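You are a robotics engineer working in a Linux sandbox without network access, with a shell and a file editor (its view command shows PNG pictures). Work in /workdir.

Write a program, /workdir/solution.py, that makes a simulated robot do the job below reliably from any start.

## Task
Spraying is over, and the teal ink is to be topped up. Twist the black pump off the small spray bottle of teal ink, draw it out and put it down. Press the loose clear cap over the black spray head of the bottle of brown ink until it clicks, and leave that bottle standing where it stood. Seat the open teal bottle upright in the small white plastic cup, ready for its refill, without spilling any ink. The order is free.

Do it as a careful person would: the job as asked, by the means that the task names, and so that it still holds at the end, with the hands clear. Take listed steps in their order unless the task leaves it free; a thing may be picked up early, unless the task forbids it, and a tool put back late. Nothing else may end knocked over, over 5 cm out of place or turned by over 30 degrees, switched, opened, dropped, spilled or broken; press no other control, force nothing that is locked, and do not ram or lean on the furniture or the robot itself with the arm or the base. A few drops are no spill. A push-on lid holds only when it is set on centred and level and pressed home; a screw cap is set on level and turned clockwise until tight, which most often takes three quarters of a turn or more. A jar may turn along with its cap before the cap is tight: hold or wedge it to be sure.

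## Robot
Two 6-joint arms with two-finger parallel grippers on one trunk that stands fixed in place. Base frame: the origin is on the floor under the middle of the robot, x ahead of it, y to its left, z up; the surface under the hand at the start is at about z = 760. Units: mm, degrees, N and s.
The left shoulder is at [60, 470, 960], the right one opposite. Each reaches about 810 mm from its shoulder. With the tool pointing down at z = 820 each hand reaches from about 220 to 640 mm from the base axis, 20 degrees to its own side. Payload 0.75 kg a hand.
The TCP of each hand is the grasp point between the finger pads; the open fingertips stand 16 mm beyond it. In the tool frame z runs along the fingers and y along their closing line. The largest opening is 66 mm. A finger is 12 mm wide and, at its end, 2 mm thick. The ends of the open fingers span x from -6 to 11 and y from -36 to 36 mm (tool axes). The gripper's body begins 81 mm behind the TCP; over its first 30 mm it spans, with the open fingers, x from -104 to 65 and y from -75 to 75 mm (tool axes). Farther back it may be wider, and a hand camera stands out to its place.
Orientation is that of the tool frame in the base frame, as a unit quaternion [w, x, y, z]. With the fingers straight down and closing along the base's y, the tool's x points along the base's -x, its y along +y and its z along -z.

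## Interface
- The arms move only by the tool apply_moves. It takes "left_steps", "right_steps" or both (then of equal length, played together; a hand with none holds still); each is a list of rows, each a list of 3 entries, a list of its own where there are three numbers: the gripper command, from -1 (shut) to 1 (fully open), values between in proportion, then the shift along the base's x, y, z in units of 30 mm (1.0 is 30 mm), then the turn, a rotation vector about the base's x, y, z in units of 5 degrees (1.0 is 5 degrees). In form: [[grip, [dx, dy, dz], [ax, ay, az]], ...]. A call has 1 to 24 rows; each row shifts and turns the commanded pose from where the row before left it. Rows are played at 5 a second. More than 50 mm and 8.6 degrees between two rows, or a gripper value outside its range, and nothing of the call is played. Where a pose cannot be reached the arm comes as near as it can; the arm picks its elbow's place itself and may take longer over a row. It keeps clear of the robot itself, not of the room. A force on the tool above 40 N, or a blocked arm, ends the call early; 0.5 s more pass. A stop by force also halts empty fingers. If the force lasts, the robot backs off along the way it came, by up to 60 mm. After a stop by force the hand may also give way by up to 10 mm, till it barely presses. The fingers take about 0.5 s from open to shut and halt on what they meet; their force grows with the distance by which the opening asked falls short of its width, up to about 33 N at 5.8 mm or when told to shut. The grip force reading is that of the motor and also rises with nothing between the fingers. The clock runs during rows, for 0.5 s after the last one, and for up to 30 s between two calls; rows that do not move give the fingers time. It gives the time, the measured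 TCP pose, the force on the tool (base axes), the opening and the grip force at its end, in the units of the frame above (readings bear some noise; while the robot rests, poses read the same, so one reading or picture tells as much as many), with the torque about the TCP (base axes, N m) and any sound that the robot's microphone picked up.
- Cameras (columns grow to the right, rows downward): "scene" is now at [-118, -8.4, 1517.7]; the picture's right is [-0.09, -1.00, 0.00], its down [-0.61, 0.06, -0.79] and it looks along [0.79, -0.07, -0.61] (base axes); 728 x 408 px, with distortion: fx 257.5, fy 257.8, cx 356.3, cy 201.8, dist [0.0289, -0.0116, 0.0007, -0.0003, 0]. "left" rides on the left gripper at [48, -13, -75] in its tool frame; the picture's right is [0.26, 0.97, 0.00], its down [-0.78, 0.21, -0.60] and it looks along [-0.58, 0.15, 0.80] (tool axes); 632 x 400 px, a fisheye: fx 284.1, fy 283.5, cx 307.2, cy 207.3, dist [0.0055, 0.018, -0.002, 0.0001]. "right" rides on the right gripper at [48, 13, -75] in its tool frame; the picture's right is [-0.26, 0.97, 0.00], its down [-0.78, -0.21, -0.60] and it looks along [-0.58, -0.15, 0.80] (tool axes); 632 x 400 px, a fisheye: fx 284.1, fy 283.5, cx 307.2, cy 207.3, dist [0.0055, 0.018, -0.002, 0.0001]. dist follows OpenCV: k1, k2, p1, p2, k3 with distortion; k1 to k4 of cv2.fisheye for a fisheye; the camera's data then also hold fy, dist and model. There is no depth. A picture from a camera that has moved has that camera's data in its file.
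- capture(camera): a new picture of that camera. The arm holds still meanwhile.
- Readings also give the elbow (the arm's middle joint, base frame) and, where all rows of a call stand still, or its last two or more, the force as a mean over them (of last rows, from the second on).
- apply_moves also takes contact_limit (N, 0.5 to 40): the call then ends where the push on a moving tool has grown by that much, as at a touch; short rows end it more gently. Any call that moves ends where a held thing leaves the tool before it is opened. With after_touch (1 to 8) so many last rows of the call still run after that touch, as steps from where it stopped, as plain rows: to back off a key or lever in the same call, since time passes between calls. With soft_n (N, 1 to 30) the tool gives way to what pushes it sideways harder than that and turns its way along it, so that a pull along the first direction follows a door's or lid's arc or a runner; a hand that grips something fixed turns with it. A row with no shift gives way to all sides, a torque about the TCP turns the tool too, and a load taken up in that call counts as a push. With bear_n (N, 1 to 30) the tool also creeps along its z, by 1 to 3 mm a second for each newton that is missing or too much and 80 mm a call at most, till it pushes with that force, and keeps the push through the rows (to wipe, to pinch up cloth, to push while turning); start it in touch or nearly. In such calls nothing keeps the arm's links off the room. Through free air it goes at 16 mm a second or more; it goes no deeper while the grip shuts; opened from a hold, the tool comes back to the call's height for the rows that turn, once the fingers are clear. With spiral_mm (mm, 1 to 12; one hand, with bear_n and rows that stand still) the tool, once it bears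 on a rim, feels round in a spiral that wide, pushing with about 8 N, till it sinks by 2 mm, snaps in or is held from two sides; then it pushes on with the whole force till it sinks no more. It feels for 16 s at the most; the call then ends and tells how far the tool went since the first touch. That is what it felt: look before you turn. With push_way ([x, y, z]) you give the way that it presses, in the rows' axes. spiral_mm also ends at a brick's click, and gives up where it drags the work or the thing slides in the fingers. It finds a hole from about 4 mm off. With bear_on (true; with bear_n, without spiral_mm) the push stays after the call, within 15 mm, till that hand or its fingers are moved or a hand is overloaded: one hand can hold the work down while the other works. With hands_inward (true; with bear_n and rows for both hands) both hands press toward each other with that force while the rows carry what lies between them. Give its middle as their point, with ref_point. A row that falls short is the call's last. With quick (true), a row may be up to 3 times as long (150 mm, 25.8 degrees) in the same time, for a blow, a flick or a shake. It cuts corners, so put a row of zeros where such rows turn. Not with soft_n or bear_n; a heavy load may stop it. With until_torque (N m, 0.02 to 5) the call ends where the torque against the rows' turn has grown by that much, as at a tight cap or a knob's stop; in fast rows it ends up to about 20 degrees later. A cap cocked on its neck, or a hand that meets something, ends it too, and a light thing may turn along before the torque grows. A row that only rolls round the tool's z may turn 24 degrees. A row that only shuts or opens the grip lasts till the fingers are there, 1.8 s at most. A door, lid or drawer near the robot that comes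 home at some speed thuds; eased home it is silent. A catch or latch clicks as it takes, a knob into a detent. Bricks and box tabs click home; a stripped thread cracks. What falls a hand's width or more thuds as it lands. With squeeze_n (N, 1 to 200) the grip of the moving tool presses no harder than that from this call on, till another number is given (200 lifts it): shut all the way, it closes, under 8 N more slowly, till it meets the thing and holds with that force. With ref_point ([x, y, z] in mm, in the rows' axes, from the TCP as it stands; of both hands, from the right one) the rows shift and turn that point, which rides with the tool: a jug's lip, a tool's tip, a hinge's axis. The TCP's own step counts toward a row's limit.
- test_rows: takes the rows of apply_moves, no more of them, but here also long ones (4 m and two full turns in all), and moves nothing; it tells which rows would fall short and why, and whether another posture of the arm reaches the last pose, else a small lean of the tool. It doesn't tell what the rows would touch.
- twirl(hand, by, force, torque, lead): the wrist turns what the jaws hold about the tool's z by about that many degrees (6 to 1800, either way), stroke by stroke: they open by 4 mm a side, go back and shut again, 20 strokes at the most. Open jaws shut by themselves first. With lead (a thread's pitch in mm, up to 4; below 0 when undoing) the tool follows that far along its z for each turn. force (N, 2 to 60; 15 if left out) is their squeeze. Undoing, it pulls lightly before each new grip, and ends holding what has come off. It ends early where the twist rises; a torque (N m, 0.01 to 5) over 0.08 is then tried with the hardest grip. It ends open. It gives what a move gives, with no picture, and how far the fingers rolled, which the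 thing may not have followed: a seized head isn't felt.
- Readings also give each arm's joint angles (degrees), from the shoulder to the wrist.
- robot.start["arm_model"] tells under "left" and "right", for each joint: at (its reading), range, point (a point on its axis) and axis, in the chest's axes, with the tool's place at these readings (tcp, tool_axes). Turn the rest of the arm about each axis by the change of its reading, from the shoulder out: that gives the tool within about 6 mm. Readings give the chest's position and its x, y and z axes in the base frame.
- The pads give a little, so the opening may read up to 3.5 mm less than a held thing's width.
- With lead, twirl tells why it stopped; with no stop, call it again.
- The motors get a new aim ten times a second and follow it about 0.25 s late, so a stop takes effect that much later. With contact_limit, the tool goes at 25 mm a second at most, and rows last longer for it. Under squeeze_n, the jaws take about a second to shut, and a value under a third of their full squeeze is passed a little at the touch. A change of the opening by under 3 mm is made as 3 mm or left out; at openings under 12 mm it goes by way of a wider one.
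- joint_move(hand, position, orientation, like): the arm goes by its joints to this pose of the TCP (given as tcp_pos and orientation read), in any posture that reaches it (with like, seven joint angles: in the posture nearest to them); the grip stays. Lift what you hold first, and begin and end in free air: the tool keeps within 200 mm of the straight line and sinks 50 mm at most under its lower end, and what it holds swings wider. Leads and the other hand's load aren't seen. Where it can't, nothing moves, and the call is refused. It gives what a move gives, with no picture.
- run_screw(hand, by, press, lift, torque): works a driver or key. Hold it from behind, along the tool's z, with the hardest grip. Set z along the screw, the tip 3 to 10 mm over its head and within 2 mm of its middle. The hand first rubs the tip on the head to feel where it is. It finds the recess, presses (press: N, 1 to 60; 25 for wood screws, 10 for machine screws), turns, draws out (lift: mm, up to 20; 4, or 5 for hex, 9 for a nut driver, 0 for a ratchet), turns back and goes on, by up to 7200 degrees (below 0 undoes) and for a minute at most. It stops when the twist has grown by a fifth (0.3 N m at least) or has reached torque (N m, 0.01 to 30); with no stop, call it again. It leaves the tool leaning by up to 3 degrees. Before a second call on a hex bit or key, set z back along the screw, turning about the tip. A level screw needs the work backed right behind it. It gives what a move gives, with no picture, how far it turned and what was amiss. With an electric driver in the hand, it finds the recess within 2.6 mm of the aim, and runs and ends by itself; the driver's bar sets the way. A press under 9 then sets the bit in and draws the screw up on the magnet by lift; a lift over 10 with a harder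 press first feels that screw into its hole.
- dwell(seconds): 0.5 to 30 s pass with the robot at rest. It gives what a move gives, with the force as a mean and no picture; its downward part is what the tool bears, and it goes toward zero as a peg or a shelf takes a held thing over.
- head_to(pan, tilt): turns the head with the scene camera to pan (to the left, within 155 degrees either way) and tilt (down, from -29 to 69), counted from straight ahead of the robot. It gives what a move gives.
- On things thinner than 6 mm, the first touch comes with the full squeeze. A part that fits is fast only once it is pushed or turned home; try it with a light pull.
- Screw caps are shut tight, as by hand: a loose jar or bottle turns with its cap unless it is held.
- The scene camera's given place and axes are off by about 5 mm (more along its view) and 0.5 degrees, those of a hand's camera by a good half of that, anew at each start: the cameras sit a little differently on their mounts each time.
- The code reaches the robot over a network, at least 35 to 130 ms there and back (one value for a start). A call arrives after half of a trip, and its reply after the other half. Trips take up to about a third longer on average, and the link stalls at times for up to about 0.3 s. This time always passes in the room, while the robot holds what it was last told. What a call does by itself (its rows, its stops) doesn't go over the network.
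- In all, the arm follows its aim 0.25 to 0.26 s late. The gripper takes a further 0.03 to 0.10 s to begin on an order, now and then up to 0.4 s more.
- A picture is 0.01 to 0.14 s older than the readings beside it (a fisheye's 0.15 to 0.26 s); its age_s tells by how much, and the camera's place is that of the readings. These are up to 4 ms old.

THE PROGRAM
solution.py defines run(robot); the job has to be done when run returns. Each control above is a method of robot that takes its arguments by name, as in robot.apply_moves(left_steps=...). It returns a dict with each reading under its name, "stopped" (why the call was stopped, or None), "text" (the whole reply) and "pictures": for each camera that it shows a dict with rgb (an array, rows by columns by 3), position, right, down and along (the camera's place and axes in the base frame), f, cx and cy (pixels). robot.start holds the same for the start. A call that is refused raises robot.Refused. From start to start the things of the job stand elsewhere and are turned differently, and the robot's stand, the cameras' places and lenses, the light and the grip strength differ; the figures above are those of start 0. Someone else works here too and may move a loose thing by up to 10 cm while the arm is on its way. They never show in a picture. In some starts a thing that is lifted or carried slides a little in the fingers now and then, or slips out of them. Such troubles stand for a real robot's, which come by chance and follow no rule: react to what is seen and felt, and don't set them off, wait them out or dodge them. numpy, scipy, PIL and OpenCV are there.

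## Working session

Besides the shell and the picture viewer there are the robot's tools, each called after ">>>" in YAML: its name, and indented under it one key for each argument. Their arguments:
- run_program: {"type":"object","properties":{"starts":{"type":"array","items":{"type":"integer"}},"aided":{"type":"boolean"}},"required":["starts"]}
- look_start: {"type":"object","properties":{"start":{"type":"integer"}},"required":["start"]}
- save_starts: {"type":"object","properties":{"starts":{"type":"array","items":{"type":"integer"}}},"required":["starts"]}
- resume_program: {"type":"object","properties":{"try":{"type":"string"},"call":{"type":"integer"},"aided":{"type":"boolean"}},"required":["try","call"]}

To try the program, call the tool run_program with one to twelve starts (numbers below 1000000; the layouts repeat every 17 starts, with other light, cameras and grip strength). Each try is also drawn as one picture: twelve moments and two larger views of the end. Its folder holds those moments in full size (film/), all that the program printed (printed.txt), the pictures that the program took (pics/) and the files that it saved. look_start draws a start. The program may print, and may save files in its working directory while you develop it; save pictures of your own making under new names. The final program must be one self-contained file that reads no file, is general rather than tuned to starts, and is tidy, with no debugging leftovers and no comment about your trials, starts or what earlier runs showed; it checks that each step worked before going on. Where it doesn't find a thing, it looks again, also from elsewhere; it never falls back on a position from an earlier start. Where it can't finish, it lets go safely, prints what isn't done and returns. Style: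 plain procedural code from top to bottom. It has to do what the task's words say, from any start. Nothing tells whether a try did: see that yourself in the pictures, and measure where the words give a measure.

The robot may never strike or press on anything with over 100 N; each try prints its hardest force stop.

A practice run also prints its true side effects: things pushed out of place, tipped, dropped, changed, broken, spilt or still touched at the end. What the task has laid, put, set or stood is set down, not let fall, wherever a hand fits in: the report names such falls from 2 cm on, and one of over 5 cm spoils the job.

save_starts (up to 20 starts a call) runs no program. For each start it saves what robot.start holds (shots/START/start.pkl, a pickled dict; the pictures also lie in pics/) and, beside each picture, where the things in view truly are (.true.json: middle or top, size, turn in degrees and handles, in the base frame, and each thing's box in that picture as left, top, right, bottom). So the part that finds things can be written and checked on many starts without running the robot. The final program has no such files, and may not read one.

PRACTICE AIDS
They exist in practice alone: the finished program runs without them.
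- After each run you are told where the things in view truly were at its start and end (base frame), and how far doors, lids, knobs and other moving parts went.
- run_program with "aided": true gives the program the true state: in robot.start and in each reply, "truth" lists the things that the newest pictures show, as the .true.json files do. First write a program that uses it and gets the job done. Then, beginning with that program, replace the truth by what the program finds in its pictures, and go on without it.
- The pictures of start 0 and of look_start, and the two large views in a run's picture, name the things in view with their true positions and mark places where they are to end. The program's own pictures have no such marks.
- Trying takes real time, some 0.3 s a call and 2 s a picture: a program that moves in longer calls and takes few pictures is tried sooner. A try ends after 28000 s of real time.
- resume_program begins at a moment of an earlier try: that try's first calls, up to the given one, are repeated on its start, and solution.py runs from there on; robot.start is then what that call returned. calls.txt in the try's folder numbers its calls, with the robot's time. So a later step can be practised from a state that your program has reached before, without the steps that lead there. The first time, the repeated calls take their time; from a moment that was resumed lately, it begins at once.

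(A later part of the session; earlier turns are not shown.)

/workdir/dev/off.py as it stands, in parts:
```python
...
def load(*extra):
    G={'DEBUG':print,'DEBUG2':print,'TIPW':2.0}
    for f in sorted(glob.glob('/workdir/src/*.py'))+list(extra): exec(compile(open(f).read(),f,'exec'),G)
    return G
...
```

```bash
cd /workdir/dev; cat > capz.py <<'EOF'
import sys,pickle
for run in sys.argv[1:]:
    L=pickle.load(open('/workdir/runs/%s/log.pkl'%run,'rb')); out=[]; last=None
    for i,(n,k,o) in enumerate(L):
        T={t['name']:t for t in o.get('truth') or [] if 'size' in t or 'now' in t}
        c=T.get('brown ink mister clear overcap'); b=T.get('brown ink mister'); h=T.get('brown ink mister spray head')
        if c and b and 850<c['centre'][2]<886 and abs(c['centre'][0]-b['centre'][0])+abs(c['centre'][1]-b['centre'][1])<15 and n=='apply_moves':
            hand='left' if 'left_steps' in k else 'right'
            s='(%d,%d,%d t%d/%d F%.0f%s)'%(c['centre'][0]-b['centre'][0],c['centre'][1]-b['centre'][1],c['centre'][2],c['tilt'],b['tilt'],o[hand+'_contact_force'][2],' h%.1f'%h['now'] if h and h['now']>0.05 else '')
            out.append('%d'%i+s)
            if c['centre'][2]==856: break
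    print(run,' '.join(out)[:1300])
EOF
python3 capz.py 010_start0 011_start0 012_start0 013_start0 014_start0 015_start0 016_start0 023_start5 023_start12 023_start3
```

```text
010_start0 104(0,1,883 t0/0 F7) 105(1,1,880 t0/0 F4) 106(0,1,880 t0/0 F-5) 107(1,0,883 t0/0 F-8) 108(1,-1,884 t0/0 F-1) 109(0,1,883 t0/0 F-2) 110(0,1,883 t0/0 F-1) 111(1,1,884 t0/0 F-3) 112(0,0,865 t0/0 F6) 113(0,0,864 t0/0 F3) 114(0,0,864 t0/0 F-1)
011_start0 1(2,-2,863 t1/1 F11) 4(1,-2,863 t1/0 F16)
012_start0 1(0,0,864 t0/0 F5) 2(0,0,864 t0/0 F1) 5(0,0,864 t0/0 F4) 6(0,0,864 t0/0 F7) 9(0,0,864 t0/0 F8) 10(0,-1,864 t0/0 F12) 13(0,-1,863 t0/0 F14) 14(1,-1,863 t0/0 F16) 17(1,-1,863 t0/0 F25) 18(2,-2,863 t1/0 F22)
013_start0 1(0,1,864 t0/0 F3) 4(0,1,864 t0/0 F4) 7(0,0,863 t0/0 F14) 10(0,0,863 t0/0 F19) 13(0,0,863 t0/0 F25) 16(0,0,863 t0/0 F25) 19(1,1,863 t0/0 F35) 22(1,1,863 t0/0 F36) 25(1,1,864 t0/0 F4)
014_start0 3(0,1,866 t0/0 F-1) 4(0,0,865 t0/0 F-1) 5(0,-1,865 t0/0 F-3) 6(0,-1,865 t0/0 F-3) 7(1,0,865 t0/0 F-3) 8(0,1,865 t1/0 F-5) 9(0,1,864 t1/0 F2) 12(1,0,866 t0/0 F-1) 13(0,1,864 t0/0 F6) 14(0,1,864 t0/0 F-8) 15(0,0,865 t0/0 F-9) 16(0,0,866 t0/0 F-5) 17(0,0,866 t0/0 F-4) 18(0,1,864 t0/0 F6) 21(0,-1,865 t0/0 F-2) 22(0,0,866 t0/0 F-2) 23(0,0,866 t0/0 F-6) 24(0,0,866 t0/0 F-3) 25(0,0,864 t0/1 F9) 28(0,0,863 t0/0 F30) 31(0,1,864 t0/0 F-1) 32(1,0,867 t0/0 F-8) 33(0,-1,867 t0/0 F1) 34(0,0,866 t0/0 F3) 35(0,0,866 t0/0 F2) 36(0,0,866 t0/0 F-4) 37(0,1,864 t0/0 F3) 40(0,0,866 t0/0 F-2) 41(0,0,866 t0/0 F-2) 42(-1,1,863 t1/0 F5) 45(0,1,863 t0/0 F23) 48(0,1,863 t0/0 F-3) 49(1,1,866 t0/0 F-1) 50(-1,2,866 t0/0 F-5) 51(-1,1,866 t0/0 F0) 52(1,0,867 t1/0 F0) 53(1,-1,867 t1/0 F-2) 54(0,1,865 t0/0 F-4) 55(0,1,865 t0/0 F-6) 56(1,0,866 t0/0 F2) 57(0,0,866 t0/0 F-4) 58(0,1,864 t0/0 F7) 61(0,1,863 t0/0 F27) 64(0,2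,864 t0/0 F-4) 65(1,1,866 t0/0 F-4) 66(0,2,866 t0/0 F-1) 67(0,2,868 t0/0 F-2) 68(0,1,866 t0/0 F-2) 69(0,2,866 t0/0 F-2) 70(0,2,864 t0/0 F6) 73(0,2,863 t0/0 F20) 76(0,2,864 t0/0 F-4) 77(0,1,867 t0/0 F-2) 78(-1,2,864 t0/0 F3) 79(-1,1,866 t0/0 F-1) 80(0,1,866 t0/0 F1) 81(0,1,866 t0/0 F1) 82(0,0,866 t0/0 F-2) 83(0,1,866 t0/0 F-3) 84(0,1,864 t0/0 F7) 87(0,2,863 t0/0 F23) 90(0,2,863 t0/0 F-3) 91(0,1,866 t1
015_start0 3(-1,2,866 t0/0 F-9) 4(-1,2,866 t0/0 F1) 5(-2,1,867 t5/0 F-2) 6(-2,1,866 t5/0 F-2) 7(-2,2,866 t5/0 F-6) 8(-1,2,867 t5/0 F-7) 9(-1,1,868 t5/0 F2) 10(-2,0,868 t5/0 F3) 11(-2,2,866 t5/0 F3) 12(-1,2,868 t5/0 F-1) 13(-1,2,869 t5/0 F1) 14(-1,1,868 t5/0 F1) 15(-2,3,864 t5/1 F4) 16(-2,3,864 t4/1 F-3) 19(-2,2,863 t5/0 F9) 22(-1,1,863 t5/0 F6) 25(0,1,863 t5/1 F8) 28(-1,1,860 t4/0 F3) 31(0,1,859 t4/0 F-3) 32(0,0,859 t3/0 F-3)
016_start0 3(-1,2,866 t0/0 F-8) 4(-2,3,866 t1/1 F-3) 5(-2,2,867 t5/0 F-2) 6(-2,3,865 t5/1 F3) 7(-2,2,865 t4/1 F-1) 8(-1,2,867 t5/0 F-1) 9(-1,2,867 t5/0 F-1) 12(-1,1,863 t5/0 F10) 15(-1,2,860 t5/1 F5) 18(-1,2,858 t4/1 F4) 21(-1,1,858 t4/0 F5) 24(-1,1,858 t4/0 F-4) 25(-1,0,858 t3/0 F-3) 28(-1,0,858 t3/0 F-9) 29(-1,0,858 t3/0 F-3) 30(-1,0,858 t3/0 F-5) 31(-1,0,858 t3/0 F-1) 32(-1,0,858 t3/0 F-1) 33(-1,0,858 t3/0 F-2) 34(-1,0,858 t3/0 F-2) 35(-1,0,858 t3/0 F-2) 38(-1,0,858 t2/0 F7) 39(-1,0,857 t2/0 F3) 42(-1,0,857 t1/0 F11) 45(-1,0,857 t2/0 F12) 48(0,0,856 t0/0 F18)
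023_start5 113(0,1,884 t0/0 F2) 114(0,1,884 t0/0 F-8) 115(0,0,885 t0/0 F-7) 117(4,0,877 t1/1 F17 h2.6) 118(4,0,878 t1/1 F1 h1.5) 121(3,-1,878 t7/2 F15 h2.7) 122(2,0,877 t4/0 F21 h3.4) 123(3,0,874 t3/0 F24 h4.6) 124(5,0,877 t6/0 F3 h1.8) 193(2,0,885 t0/0 F4) 194(1,0,885 t0/0 F-3) 197(3,-1,873 t0/0 F7) 198(2,-1,873 t0/0 F-4) 201(2,0,869 t5/0 F-3) 202(0,2,868 t5/0 F4) 203(0,2,867 t5/0 F0) 204(0,1,867 t5/0 F-8) 205(0,1,867 t5/0 F0) 208(1,1,864 t5/0 F14) 211(1,1,864 t4/0 F13) 214(2,0,864 t2/0 F15) 217(2,-1,863 t2/1 F14) 220(2,-1,864 t2/1 F1) 221(1,0,864 t0/0 F-0) 222(1,0,864 t0/0 F-10) 223(1,0,864 t0/0 F-1) 226(1,0,864 t0/0 F-2) 227(1,0,864 t0/0 F1) 228(1,0,864 t0/0 F-3) 229(1,0,864 t0/0 F-1) 230(2,0,862 t5/0 F14) 231(0,0,861 t3/0 F10) 232(0,0,858 t1/0 F17) 233(0,0,856 t1/0 F24)
023_start12 116(1,-1,872 t0/0 F6) 117(1,-1,873 t0/0 F-4) 120(0,1,868 t5/0 F-4) 121(-1,3,868 t5/0 F-5) 122(-1,3,868 t5/0 F2) 123(0,1,870 t5/0 F-0) 124(0,1,870 t5/0 F2) 125(0,2,868 t5/0 F5) 126(0,2,868 t5/0 F-1) 129(-1,1,862 t5/0 F9) 132(-1,0,863 t5/1 F4) 135(0,0,863 t5/2 F5) 138(1,0,862 t5/2 F8) 141(0,0,861 t5/1 F-1) 142(-1,1,860 t5/0 F-2) 143(-1,1,860 t5/0 F-9) 144(-1,1,860 t5/0 F-1) 147(-1,1,860 t5/0 F1) 148(-1,1,860 t5/0 F5) 149(-1,1,860 t5/0 F-0) 150(-1,1,860 t5/0 F-9) 151(-1,1,860 t5/0 F-7) 152(-1,1,860 t5/0 F-2) 153(0,0,860 t1/0 F10) 154(-1,1,858 t5/0 F9) 155(0,0,857 t1/0 F19) 156(0,0,856 t0/0 F26)
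023_start3 120(-1,-2,883 t1/0 F4) 124(-2,-2,884 t1/0 F-4) 129(-1,-2,883 t1/0 F7) 130(-1,-2,880 t1/0 F3) 131(-1,-2,882 t0/0 F-6) 132(-1,-1,884 t0/0 F-9) 133(0,0,885 t0/0 F1) 134(-2,-4,883 t1/0 F-4) 135(-3,-3,883 t1/0 F1) 137(0,-2,885 t1/0 F5) 138(-1,-2,881 t1/0 F0) 139(-1,-2,882 t1/0 F-8) 140(-1,-2,882 t1/0 F-0) 141(-1,-1,880 t1/2 F9) 142(-1,-2,880 t0/1 F-2) 145(-2,-2,879 t6/1 F-1) 146(-2,-3,879 t6/1 F8) 147(-1,-2,878 t6/2 F12 h0.8) 148(-1,-2,879 t6/2 F-3)
```

```bash
cd /workdir; grep -n "CHECKPOINT" runs/023_start12/fine.txt | cut -c1-80; awk '/CHECKPOINT 5/{f=1} f' runs/023_start12/fine.txt | grep -v search | cut -c1-190 | head -60
```

```text
10:[63 #69] CHECKPOINT 1 call 68
82:[176 #163] CHECKPOINT 2 call 162
158:[284 #261] CHECKPOINT 3 call 260
179:[331 #286] CHECKPOINT 4 call 285
190:[368 #306] CHECKPOINT 5 call 305
207:[401 #330] CHECKPOINT 6 call 329
[368 #306] CHECKPOINT 5 call 305
[369 #308] held body slid 0.0 across 0.4 turned 0.3 1.3 0.0 [297.66 135.42 942.8 ] 24.8
[369 #308]    truth [('body', [295.0, 138.0, 981.0], 0, -46.0)]
[378 #313]    moved left [-1.4 -1.2 -0. ]
[380 #314]    settle left [1.3 0.7 0.7] 0.43 [-0.18  0.   -0.13 -0.06  0.09  0.25]
[381 #315]    settle left [1.  0.9 0.8] 0.37 [-0.1  -0.01 -0.13 -0.17  0.19  0.25]
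[382 #316]    moved left [0.9 1.9 0.6]
[384 #317]    settle left [-1.  -0.4  0.5] 0.32 [ 0.18  0.03 -0.14 -0.07  0.27 -0.07]
[384 #318]    settle left [-0.8 -1.6  0.7] 0.25 [ 0.17  0.07 -0.22  0.12  0.07 -0.07]
[385 #319]    settle left [-0.1 -0.4  0.7] 0.25 [-0.02  0.05 -0.21  0.13  0.19 -0.27]
[386 #320]    moved left [ 0.  -0.6  0.6]
[388 #321] left pose [298.48 138.97 999.79] F [0.4, -1.4, 0.5] T [-0.07, 0.17, 0.02] w 28.5 gf 23.0 e [ 0.01  1.09  0.34  0.2  -0.17  0.  ]
[394 #325]    moved right [ 0.4 -0.5  4.7]
[396 #327]    moved right [ 0.7 -1.   3.8]
[401 #330] held body slid 2.5 across 2.2 turned 1.2 1.16 2.0 [300.17 137.72 944.91] 28.5
[401 #330]    truth [('body', [295.0, 138.0, 981.0], 0, -46.0)]
[401 #330]    truth [('teal', [295.0, 138.0, 981.0], 0, -46.0)]
[401 #330] CHECKPOINT 6 call 329
[401 #330] cup costs [ 3.59 39.55  3.8    inf  4.73   inf  6.36   inf 35.58]
[405 #332]    moved left [-1.3 -0.  -0.9]
[406 #334] held body slid 0.7 across -0.1 turned 0.1 1.06 0.5 [423.27  56.21 946.89] 28.5
[406 #334]    truth [('body', [420.0, 56.0, 982.0], 1, -41.0)]
[410 #335]    settle left [1.4 0.8 0.6] 0.29 [-0.14 -0.11  0.08 -0.1  -0.17  0.08]
[411 #336]    settle left [-0.4  0.3  0.6] 0.32 [ 0.08 -0.1   0.06 -0.19  0.11  0.38]
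[412 #337]    moved left [-0.4 -0.   0.2]
[413 #339] locate cup [420.45  57.3  760.  ] [-1.32  1.26  0.  ] 1.75
[413 #339]    truth [('cup', [417.0, 58.0, 788.0], 0, 179.0)]
[413 #339] held body slid -0.5 across 0.1 turned 0.1 1.14 0.0 [422.1   55.96 839.32] 28.5
[413 #339]    truth [('body', [419.0, 57.0, 875.0], 1, -41.0)]
[415 #340]    settle left [-0.3 -0.4 -0.5] 0.25 [ 0.01 -0.07  0.22  0.11 -0.31 -0.2 ]
[416 #341]    moved left [-0.1 -0.7 -0.3]
[417 #343] locate cup [421.94  57.18 760.  ] [ 1.49 -0.11  0.  ] 1.44
[417 #343]    truth [('cup', [417.0, 58.0, 788.0], 0, 179.0)]
[417 #343] held body slid 0.8 across 0.1 turned 0.5 1.35 0.5 [420.46  58.21 801.35] 28.5
[417 #343]    truth [('body', [417.0, 59.0, 836.0], 2, -41.0)]
[419 #344]    settle left [ 1.  -0.3  1.6] 0.21 [-0.02 -0.02 -0.29 -0.11  0.21  0.18]
[419 #345]    settle left [0.5 0.1 1.8] 0.2 [ 0.01 -0.11 -0.16 -0.19  0.23  0.18]
[420 #346]    settle left [0.6 0.1 1.7] 0.2 [ 0.01 -0.04 -0.27 -0.19  0.34  0.18]
[421 #347]    settle left [0.5 0.  1.6] 0.19 [ 0.02 -0.02 -0.27 -0.19  0.33  0.18]
[422 #348]    settle left [0.5 0.  1.4] 0.2 [ 0.02 -0.01 -0.27 -0.19  0.32  0.18]
[422 #349]    moved left [ 0.5  0.2 -0.1]
[424 #350] left pose [422.05  56.12 820.81] F [-0.5, 0.0, 12.3] T [0.18, 0.36, -0.01] w 28.5 gf 22.7 e [ 0.12 -0.21 -0.51  0.15  0.87  0.12]
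[430 #354]    moved left [ 0.5 -0.7 -1. ]
[432 #357] locate cup [417.57  56.89 760.  ] [-4.37 -0.29  0.  ] 0.4
[432 #357]    truth [('cup', [401.0, 111.0, 787.0], 83, -179.0)]
[434 #359]    moved left [-0.6  0.6 -2.8]
[436 #361]    moved left [0.3 0.  1.5]
[438 #363]    moved left [-0.2  1.2  0.2]
[441 #367]    moved left [ 1.6  0.3 -0.2]
[446 #371]    moved left [ 0.5 -0.8 -0.1]
[449 #375]    moved left [-0.  -0.3 -2.4]
[453 #379]    moved left [ 1.7  1.6 -1. ]
[454 #381] found again cup [400.06 113.43 760.  ]
[454 #381]    truth [('cup', [401.0, 111.0, 787.0], 83, -179.0)]
[454 #381] TROUBLE the cup was not where it had been seen
[454 #381]    truth [('teal', [404.0, 69.0, 776.0], 95, -174.0), ('brown', [423.0, -3.0, 797.0], 0, -94.0), ('cap', [423.0, -3.0, 856.0], 0, -90.0), ('cup', [401.0, 111.0, 787.0], 83, -179.0
[456 #383] locate cup [406.7  115.03 760.  ] [6.63 1.6  0.  ] 0.81
[456 #383]    truth [('cup', [401.0, 111.0, 787.0], 83, -179.0)]
[459 #385]    moved left [-0.3 -0.1 -0.7]
[462 #389]    moved left [ 0.3  0.2 -0.5]
```

```bash
cd /workdir; ls; wc -l src/*.py dev/*.py; cat build.sh; cat src/10_head.py src/20_kin.py
```

```text
__pycache__
build.sh
dev
pics
runs
shots
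solution.py
src
start0
    44 src/10_head.py
   236 src/20_kin.py
   217 src/30_cam.py
   165 src/40_see.py
    39 src/45_bare.py
    78 src/50_plan.py
    97 src/55_moves.py
   173 src/60_take.py
    95 src/70_job.py
   242 src/80_teal.py
    55 src/90_run.py
    65 dev/a1.py
    34 dev/a2.py
    38 dev/a3.py
    66 dev/ba.py
    14 dev/bare.py
    84 dev/base.py
    56 dev/cal2.py
     8 dev/calls.py
    12 dev/capz.py
    41 dev/e1.py
    20 dev/e2.py
    21 dev/e3.py
    22 dev/e4.py
     9 dev/e5.py
    17 dev/e6.py
    21 dev/edges.py
    28 dev/fit1.py
    35 dev/fitkin.py
    16 dev/fp.py
    43 dev/geo.py
     7 dev/held1.py
    13 dev/held2.py
    11 dev/held3.py
    20 dev/held4.py
    32 dev/icp.py
    44 dev/icp2.py
     9 dev/last.py
    13 dev/layouts.py
    12 dev/lib.py
    14 dev/mat.py
    28 dev/off.py
    30 dev/ov.py
     3 dev/r.py
    16 dev/sheet.py
    22 dev/side.py
    24 dev/stiff.py
    14 dev/t1.py
    39 dev/tap.py
    17 dev/tips.py
    15 dev/tplan.py
    11 dev/v1.py
    15 dev/v2.py
    16 dev/wide.py
  2516 total
#!/bin/bash
cat src/*.py "$@" dev/tap.py > solution.py && python3 -m py_compile solution.py
"""Cap the brown ink mister, take the pump off the teal one and seat it in the white cup.

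The joints read some degrees off, so the program first calibrates both arms and all
cameras on the print of the table. From then on it plans in true base coordinates,
measures each thing again just before it touches it, and looks at what the fingers hold.
Units are mm, degrees, N and s.
"""
import itertools

import cv2
import numpy as np
from scipy.optimize import least_squares
from scipy.spatial.transform import Rotation

TABLE = 760.0
UP = np.array([0.0, 0.0, 1.0])
HANDS = ("left", "right")
OTHER = {"left": "right", "right": "left"}
SIDE = {"left": 1.0, "right": -1.0}
SHOULDER = {"left": np.array([60.0, 470.0, 960.0]), "right": np.array([60.0, -470.0, 960.0])}
PLATFORM_FRONT, PLATFORM_TOP = 182.0, 835.0

JOINTS = [0, 1, 3, 4, 5, 6]
STIFFNESS = np.array([4.0, 3.7, 8.0, 8.0, 8.0, 8.0])  # N m for each degree
WRIST_TO_TCP = 200.0
FULL_OPENING = 66.0
FINGERTIP = np.array([8.6, 33.0, 15.5])

# Radius and height that each thing takes up on the table.
BULK = {"teal": (15, 112), "brown": (15, 112), "cap": (12, 31), "cup": (31, 55), "pump": (60, 27),
        "body": (15, 77)}
# Height of the grasp from above on each thing, and its width there. "body" is the open teal bottle.
GRASP = {"cap": 22.0, "teal": 83.0, "body": 58.0}
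WIDTH = {"cap": 23.0, "teal": 26.5, "body": 27.5}
SIDE_GRASP, SEAT_TOP, CUP_FLOOR = 22.0, 88.0, 4.0
GRASP_OPENING, DRAW = 52.0, 95.0

state = {}


class Failure(Exception):
    """A step could not be done."""


# ---------------------------------------------------------------- geometry and arm model

def unit(v):
    return v / (np.linalg.norm(v, axis=-1, keepdims=True) + 1e-12)


def turn(rotvec):
    """Rotation matrix of a rotation vector in degrees."""
    return cv2.Rodrigues(np.radians(np.asarray(rotvec, float)))[0]


def turn_between(start, end):
    return np.degrees(Rotation.from_matrix(end @ start.T).as_rotvec())


def angle_between(a, b):
    return np.degrees(np.arccos(np.clip(unit(a) @ unit(b), -1, 1)))


def square_up(axes):
    u, _, v = np.linalg.svd(axes)
    return u @ v


def bearing(hand, point):
    return np.degrees(np.arctan2(point[1] - SHOULDER[hand][1], point[0] - SHOULDER[hand][0]))


def tool_axes(yaw, tilt=0.0, roll=0.0):
    """Fingers down, leaned by tilt toward the direction yaw, and rolled about themselves."""
    return turn([0, 0, yaw]) @ turn([0, -tilt, 0]) @ np.diag([-1.0, 1.0, -1.0]) @ turn([0, 0, roll])


def forward(hand, q):
    """Tool position, tool axes and Jacobian (per radian) for six joint angles."""
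    model = state["model"][hand]
    axes, shift, directions, points = np.eye(3), np.array([0.0, 0.0, SHOULDER[hand][2]]), [], []
    for axis, point, change in zip(model["axis"], model["point"], q - model["at"]):
        directions.append(axes @ axis)
        points.append(axes @ point + shift)
        step = turn(axis * change)
        shift = shift + axes @ (point - step @ point)
        axes = axes @ step
    position = axes @ model["tcp"] + shift
    jacobian = np.vstack([np.cross(directions, position - np.array(points)).T, np.array(directions).T])
    return position, axes @ model["axes"], jacobian


def true_pose(hand, q):
    return forward(hand, q + state["offset"][hand])[:2]


def inverse(hand, position, axes, q):
    """Motor angles near q that truly put the tool at this pose, or None."""
    q = np.array(q, float)
    weight = np.array([1, 1, 1, 200, 200, 200.0])
    for _ in range(40):
        now, now_axes, jacobian = forward(hand, q + state["offset"][hand])
        error = np.r_[position - now, np.radians(turn_between(now_axes, axes))] * weight
        if np.linalg.norm(error) < 0.03:
            return q
        jacobian = jacobian * weight[:, None]
        step = np.degrees(np.linalg.solve(jacobian.T @ jacobian + 4 * np.eye(6), jacobian.T @ error))
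        q += step * min(1.0, 25 / np.abs(step).max())
    return None


# ---------------------------------------------------------------- readings and motion

def begin(robot):
    state.clear()
    state.update(robot=robot, reply=robot.start, model={}, offset={}, command={}, grip={}, mount={},
                 camera_fix={name: np.zeros(6) for name in HANDS + ("scene",)}, things={}, held={},
                 heard="")
    for hand in HANDS:
        given = robot.start["arm_model"][hand]
        state["model"][hand] = {
            "axis": unit(np.array(given["axis"], float)[JOINTS]), "point": np.array(given["point"], float)[JOINTS],
            "at": np.array(given["at"], float)[JOINTS], "range": np.array(given["range"], float)[JOINTS],
            "tcp": np.array(given["tcp"], float), "axes": square_up(np.array(given["tool_axes"], float).T)}
        state["offset"][hand] = np.zeros(6)
        state["grip"][hand] = 1.0
        state["command"][hand] = angles(hand)
        position, axes, _ = forward(hand, angles(hand))
        place, view_axes = given_place(robot.start["pictures"][hand])
        state["mount"][hand] = (axes.T @ (place - position), axes.T @ view_axes)


def call(control, **arguments):
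    reply = getattr(state["robot"], control)(**arguments)
    if "left_tcp_pos" in reply:
        state["reply"] = reply
    state["heard"] += "".join(line for line in reply["text"].splitlines() if line.startswith("heard"))
    return reply


def angles(hand):
    """Motor angles, refined by the finer reading of the tool's position."""
    q = np.array(state["reply"][hand + "_joint angles"], float)[JOINTS]
    position, _, jacobian = forward(hand, q)
    jacobian = np.radians(jacobian[:3])
    error = np.array(state["reply"][hand + "_tcp_pos"]) - position
    return q + jacobian.T @ np.linalg.solve(jacobian @ jacobian.T + 25 * np.eye(3), error)


def pose(hand):
    return true_pose(hand, angles(hand))


def opening(hand):
    return float(state["reply"][hand + "_grip_width"])


def friction(hand, q):
    """By how much a command has to lead each joint to drag it backward and forward."""
    position, axes, _ = forward(hand, q)
    reach = np.linalg.norm((position - WRIST_TO_TCP * axes[:, 2] - SHOULDER[hand])[:2]) / 1000
    return np.array([[-0.16, -0.19 - 5.0 * reach, -0.78, -0.25, -0.25, -0.3],
                     [0.16, 0.7 - 1.9 * reach, 0.0, 0.25, 0.25, 0.3]])


def travel(hand, q):
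    """Swing the arm by its joints through free air."""
    position, axes, _ = forward(hand, q)
    x, y, z, w = Rotation.from_matrix(axes).as_quat()
    state["command"][hand] = q
    reply = call("joint_move", hand=hand, position=position.tolist(), orientation=[w, x, y, z],
                 like=np.insert(q, 2, 0.0).tolist())
    check_stop(hand, reply)


def check_stop(hand, reply):
    if reply["stopped"]:
        state["command"][hand] = angles(hand) + friction(hand, angles(hand)).mean(0)
        raise Failure("the %s hand was stopped: %s" % (hand, reply["stopped"]))


def play(hand, commands, **options):
    """Send commanded joint angles, one set a row. Returns the last reply."""
    position, axes, _ = forward(hand, state["command"][hand])
    rows = []
    for q in commands:
        goal, goal_axes, _ = forward(hand, q)
        shift, rotation = goal - position, turn_between(axes, goal_axes)
        parts = int(max(np.linalg.norm(shift) / 48, np.linalg.norm(rotation) / 8.4)) + 1
        rows += [[state["grip"][hand], (shift / parts / 30).tolist(), (rotation / parts / 5).tolist()]] * parts
        position, axes = goal, goal_axes
    state["command"][hand] = commands[-1]
    for first in range(0, len(rows), 24):
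        reply = call("apply_moves", **{hand + "_steps": rows[first:first + 24]}, **options)
        check_stop(hand, reply)
    return reply


def relax(hand):
    """Put the command in the middle of the friction, where the joints neither push nor creep."""
    q = angles(hand)
    play(hand, [q + friction(hand, q).mean(0)])


def follow(hand, path, force=None):
    """Follow motor angles, leading each joint through its friction and bearing down with a force."""
    last = angles(hand)
    back, ahead = friction(hand, last)
    share = np.clip((state["command"][hand] - last - back) / (ahead - back), 0, 1) if force is None else np.full(6, 0.5)
    commands = []
    for q in path:
        back, ahead = friction(hand, q)
        share = np.clip(share + 5 * (q - last), 0, 1)
        push = 0.0
        if force is not None:
            share[1] = 1.0
            push = -forward(hand, q)[2][2] / 1000 * force / STIFFNESS
        commands.append(q + back + share * (ahead - back) + push)
        last = q
    play(hand, commands)


def line(hand, position, axes, step=15.0, start=None):
    """Motor angles along the straight line from where the tool is to a pose, easing out at the end."""
    q = angles(hand) if start is None else start
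    origin, origin_axes = true_pose(hand, q)
    rotation = turn_between(origin_axes, axes)
    count = int(1.5 * max(np.linalg.norm(position - origin) / step, np.linalg.norm(rotation) / 6)) + 1
    path = []
    for part in (1 - np.cos(np.pi * np.arange(1, count + 1) / count)) / 2:
        q = inverse(hand, origin + part * (position - origin), turn(part * rotation) @ origin_axes, q)
        if q is None:
            raise Failure("the %s hand cannot reach %s" % (hand, np.round(position)))
        path.append(q)
    return path


def settle(hand, goal, within):
    """Nudge the joints until the tool rests within so many mm of where these angles put it."""
    position, axes = true_pose(hand, goal)
    for _ in range(10):
        q = angles(hand)
        now, now_axes, jacobian = forward(hand, q + state["offset"][hand])
        miss, lean = position - now, np.linalg.norm(turn_between(now_axes, axes))
        DEBUG2("   settle", hand, np.round(miss, 1), round(lean, 2), np.round(goal - q, 2))
        if np.linalg.norm(miss * [1, 1, 0.6]) < within and lean < max(1.0, within):
            break
        if q[1] - state["command"][hand][1] < -friction(hand, q)[1, 1] - 1.0:
            relax(hand)
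            raise Failure("the %s hand has met something on its way down" % hand)
        aim = np.where(np.abs(goal - q) > [0, 0, 0, 0.6, 0.6, 0.6], goal, q)
        aim[:3] += np.degrees(np.linalg.solve(jacobian[:3, :3], position - true_pose(hand, aim)[0]))
        change = aim - q
        back, ahead = friction(hand, q)
        margin = 0.08 * (ahead - back)
        command = state["command"][hand]
        command = np.where(change > 0.02, np.maximum(command, q + ahead - margin) + 0.75 * change,
                           np.where(change < -0.02, np.minimum(command, q + back + margin) + 0.75 * change,
                                    np.clip(command, q + back + 2 * margin, q + ahead - 2 * margin)))
        play(hand, [command])


def move(hand, position, axes=None, step=15.0, within=None):
    """Take the tool straight to a true pose; step is the way per row."""
    path = line(hand, np.asarray(position, float), pose(hand)[1] if axes is None else axes, step)
    follow(hand, path)
    if within:
        settle(hand, path[-1], within)
    relax(hand)
    DEBUG2("   moved", hand, np.round(position - pose(hand)[0], 1))


def set_grip(hand, width, squeeze=200):
    """Open to a width, or with width 0 shut with this force. Returns the opening reached."""
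    state["grip"][hand] = float(np.clip(2 * width / FULL_OPENING - 1, -1, 1))
    rows = [[state["grip"][hand], [0, 0, 0], [0, 0, 0]]] * (2 if width else 4)
    check_stop(hand, call("apply_moves", **{hand + "_steps": rows}, squeeze_n=squeeze))
    return opening(hand)
```

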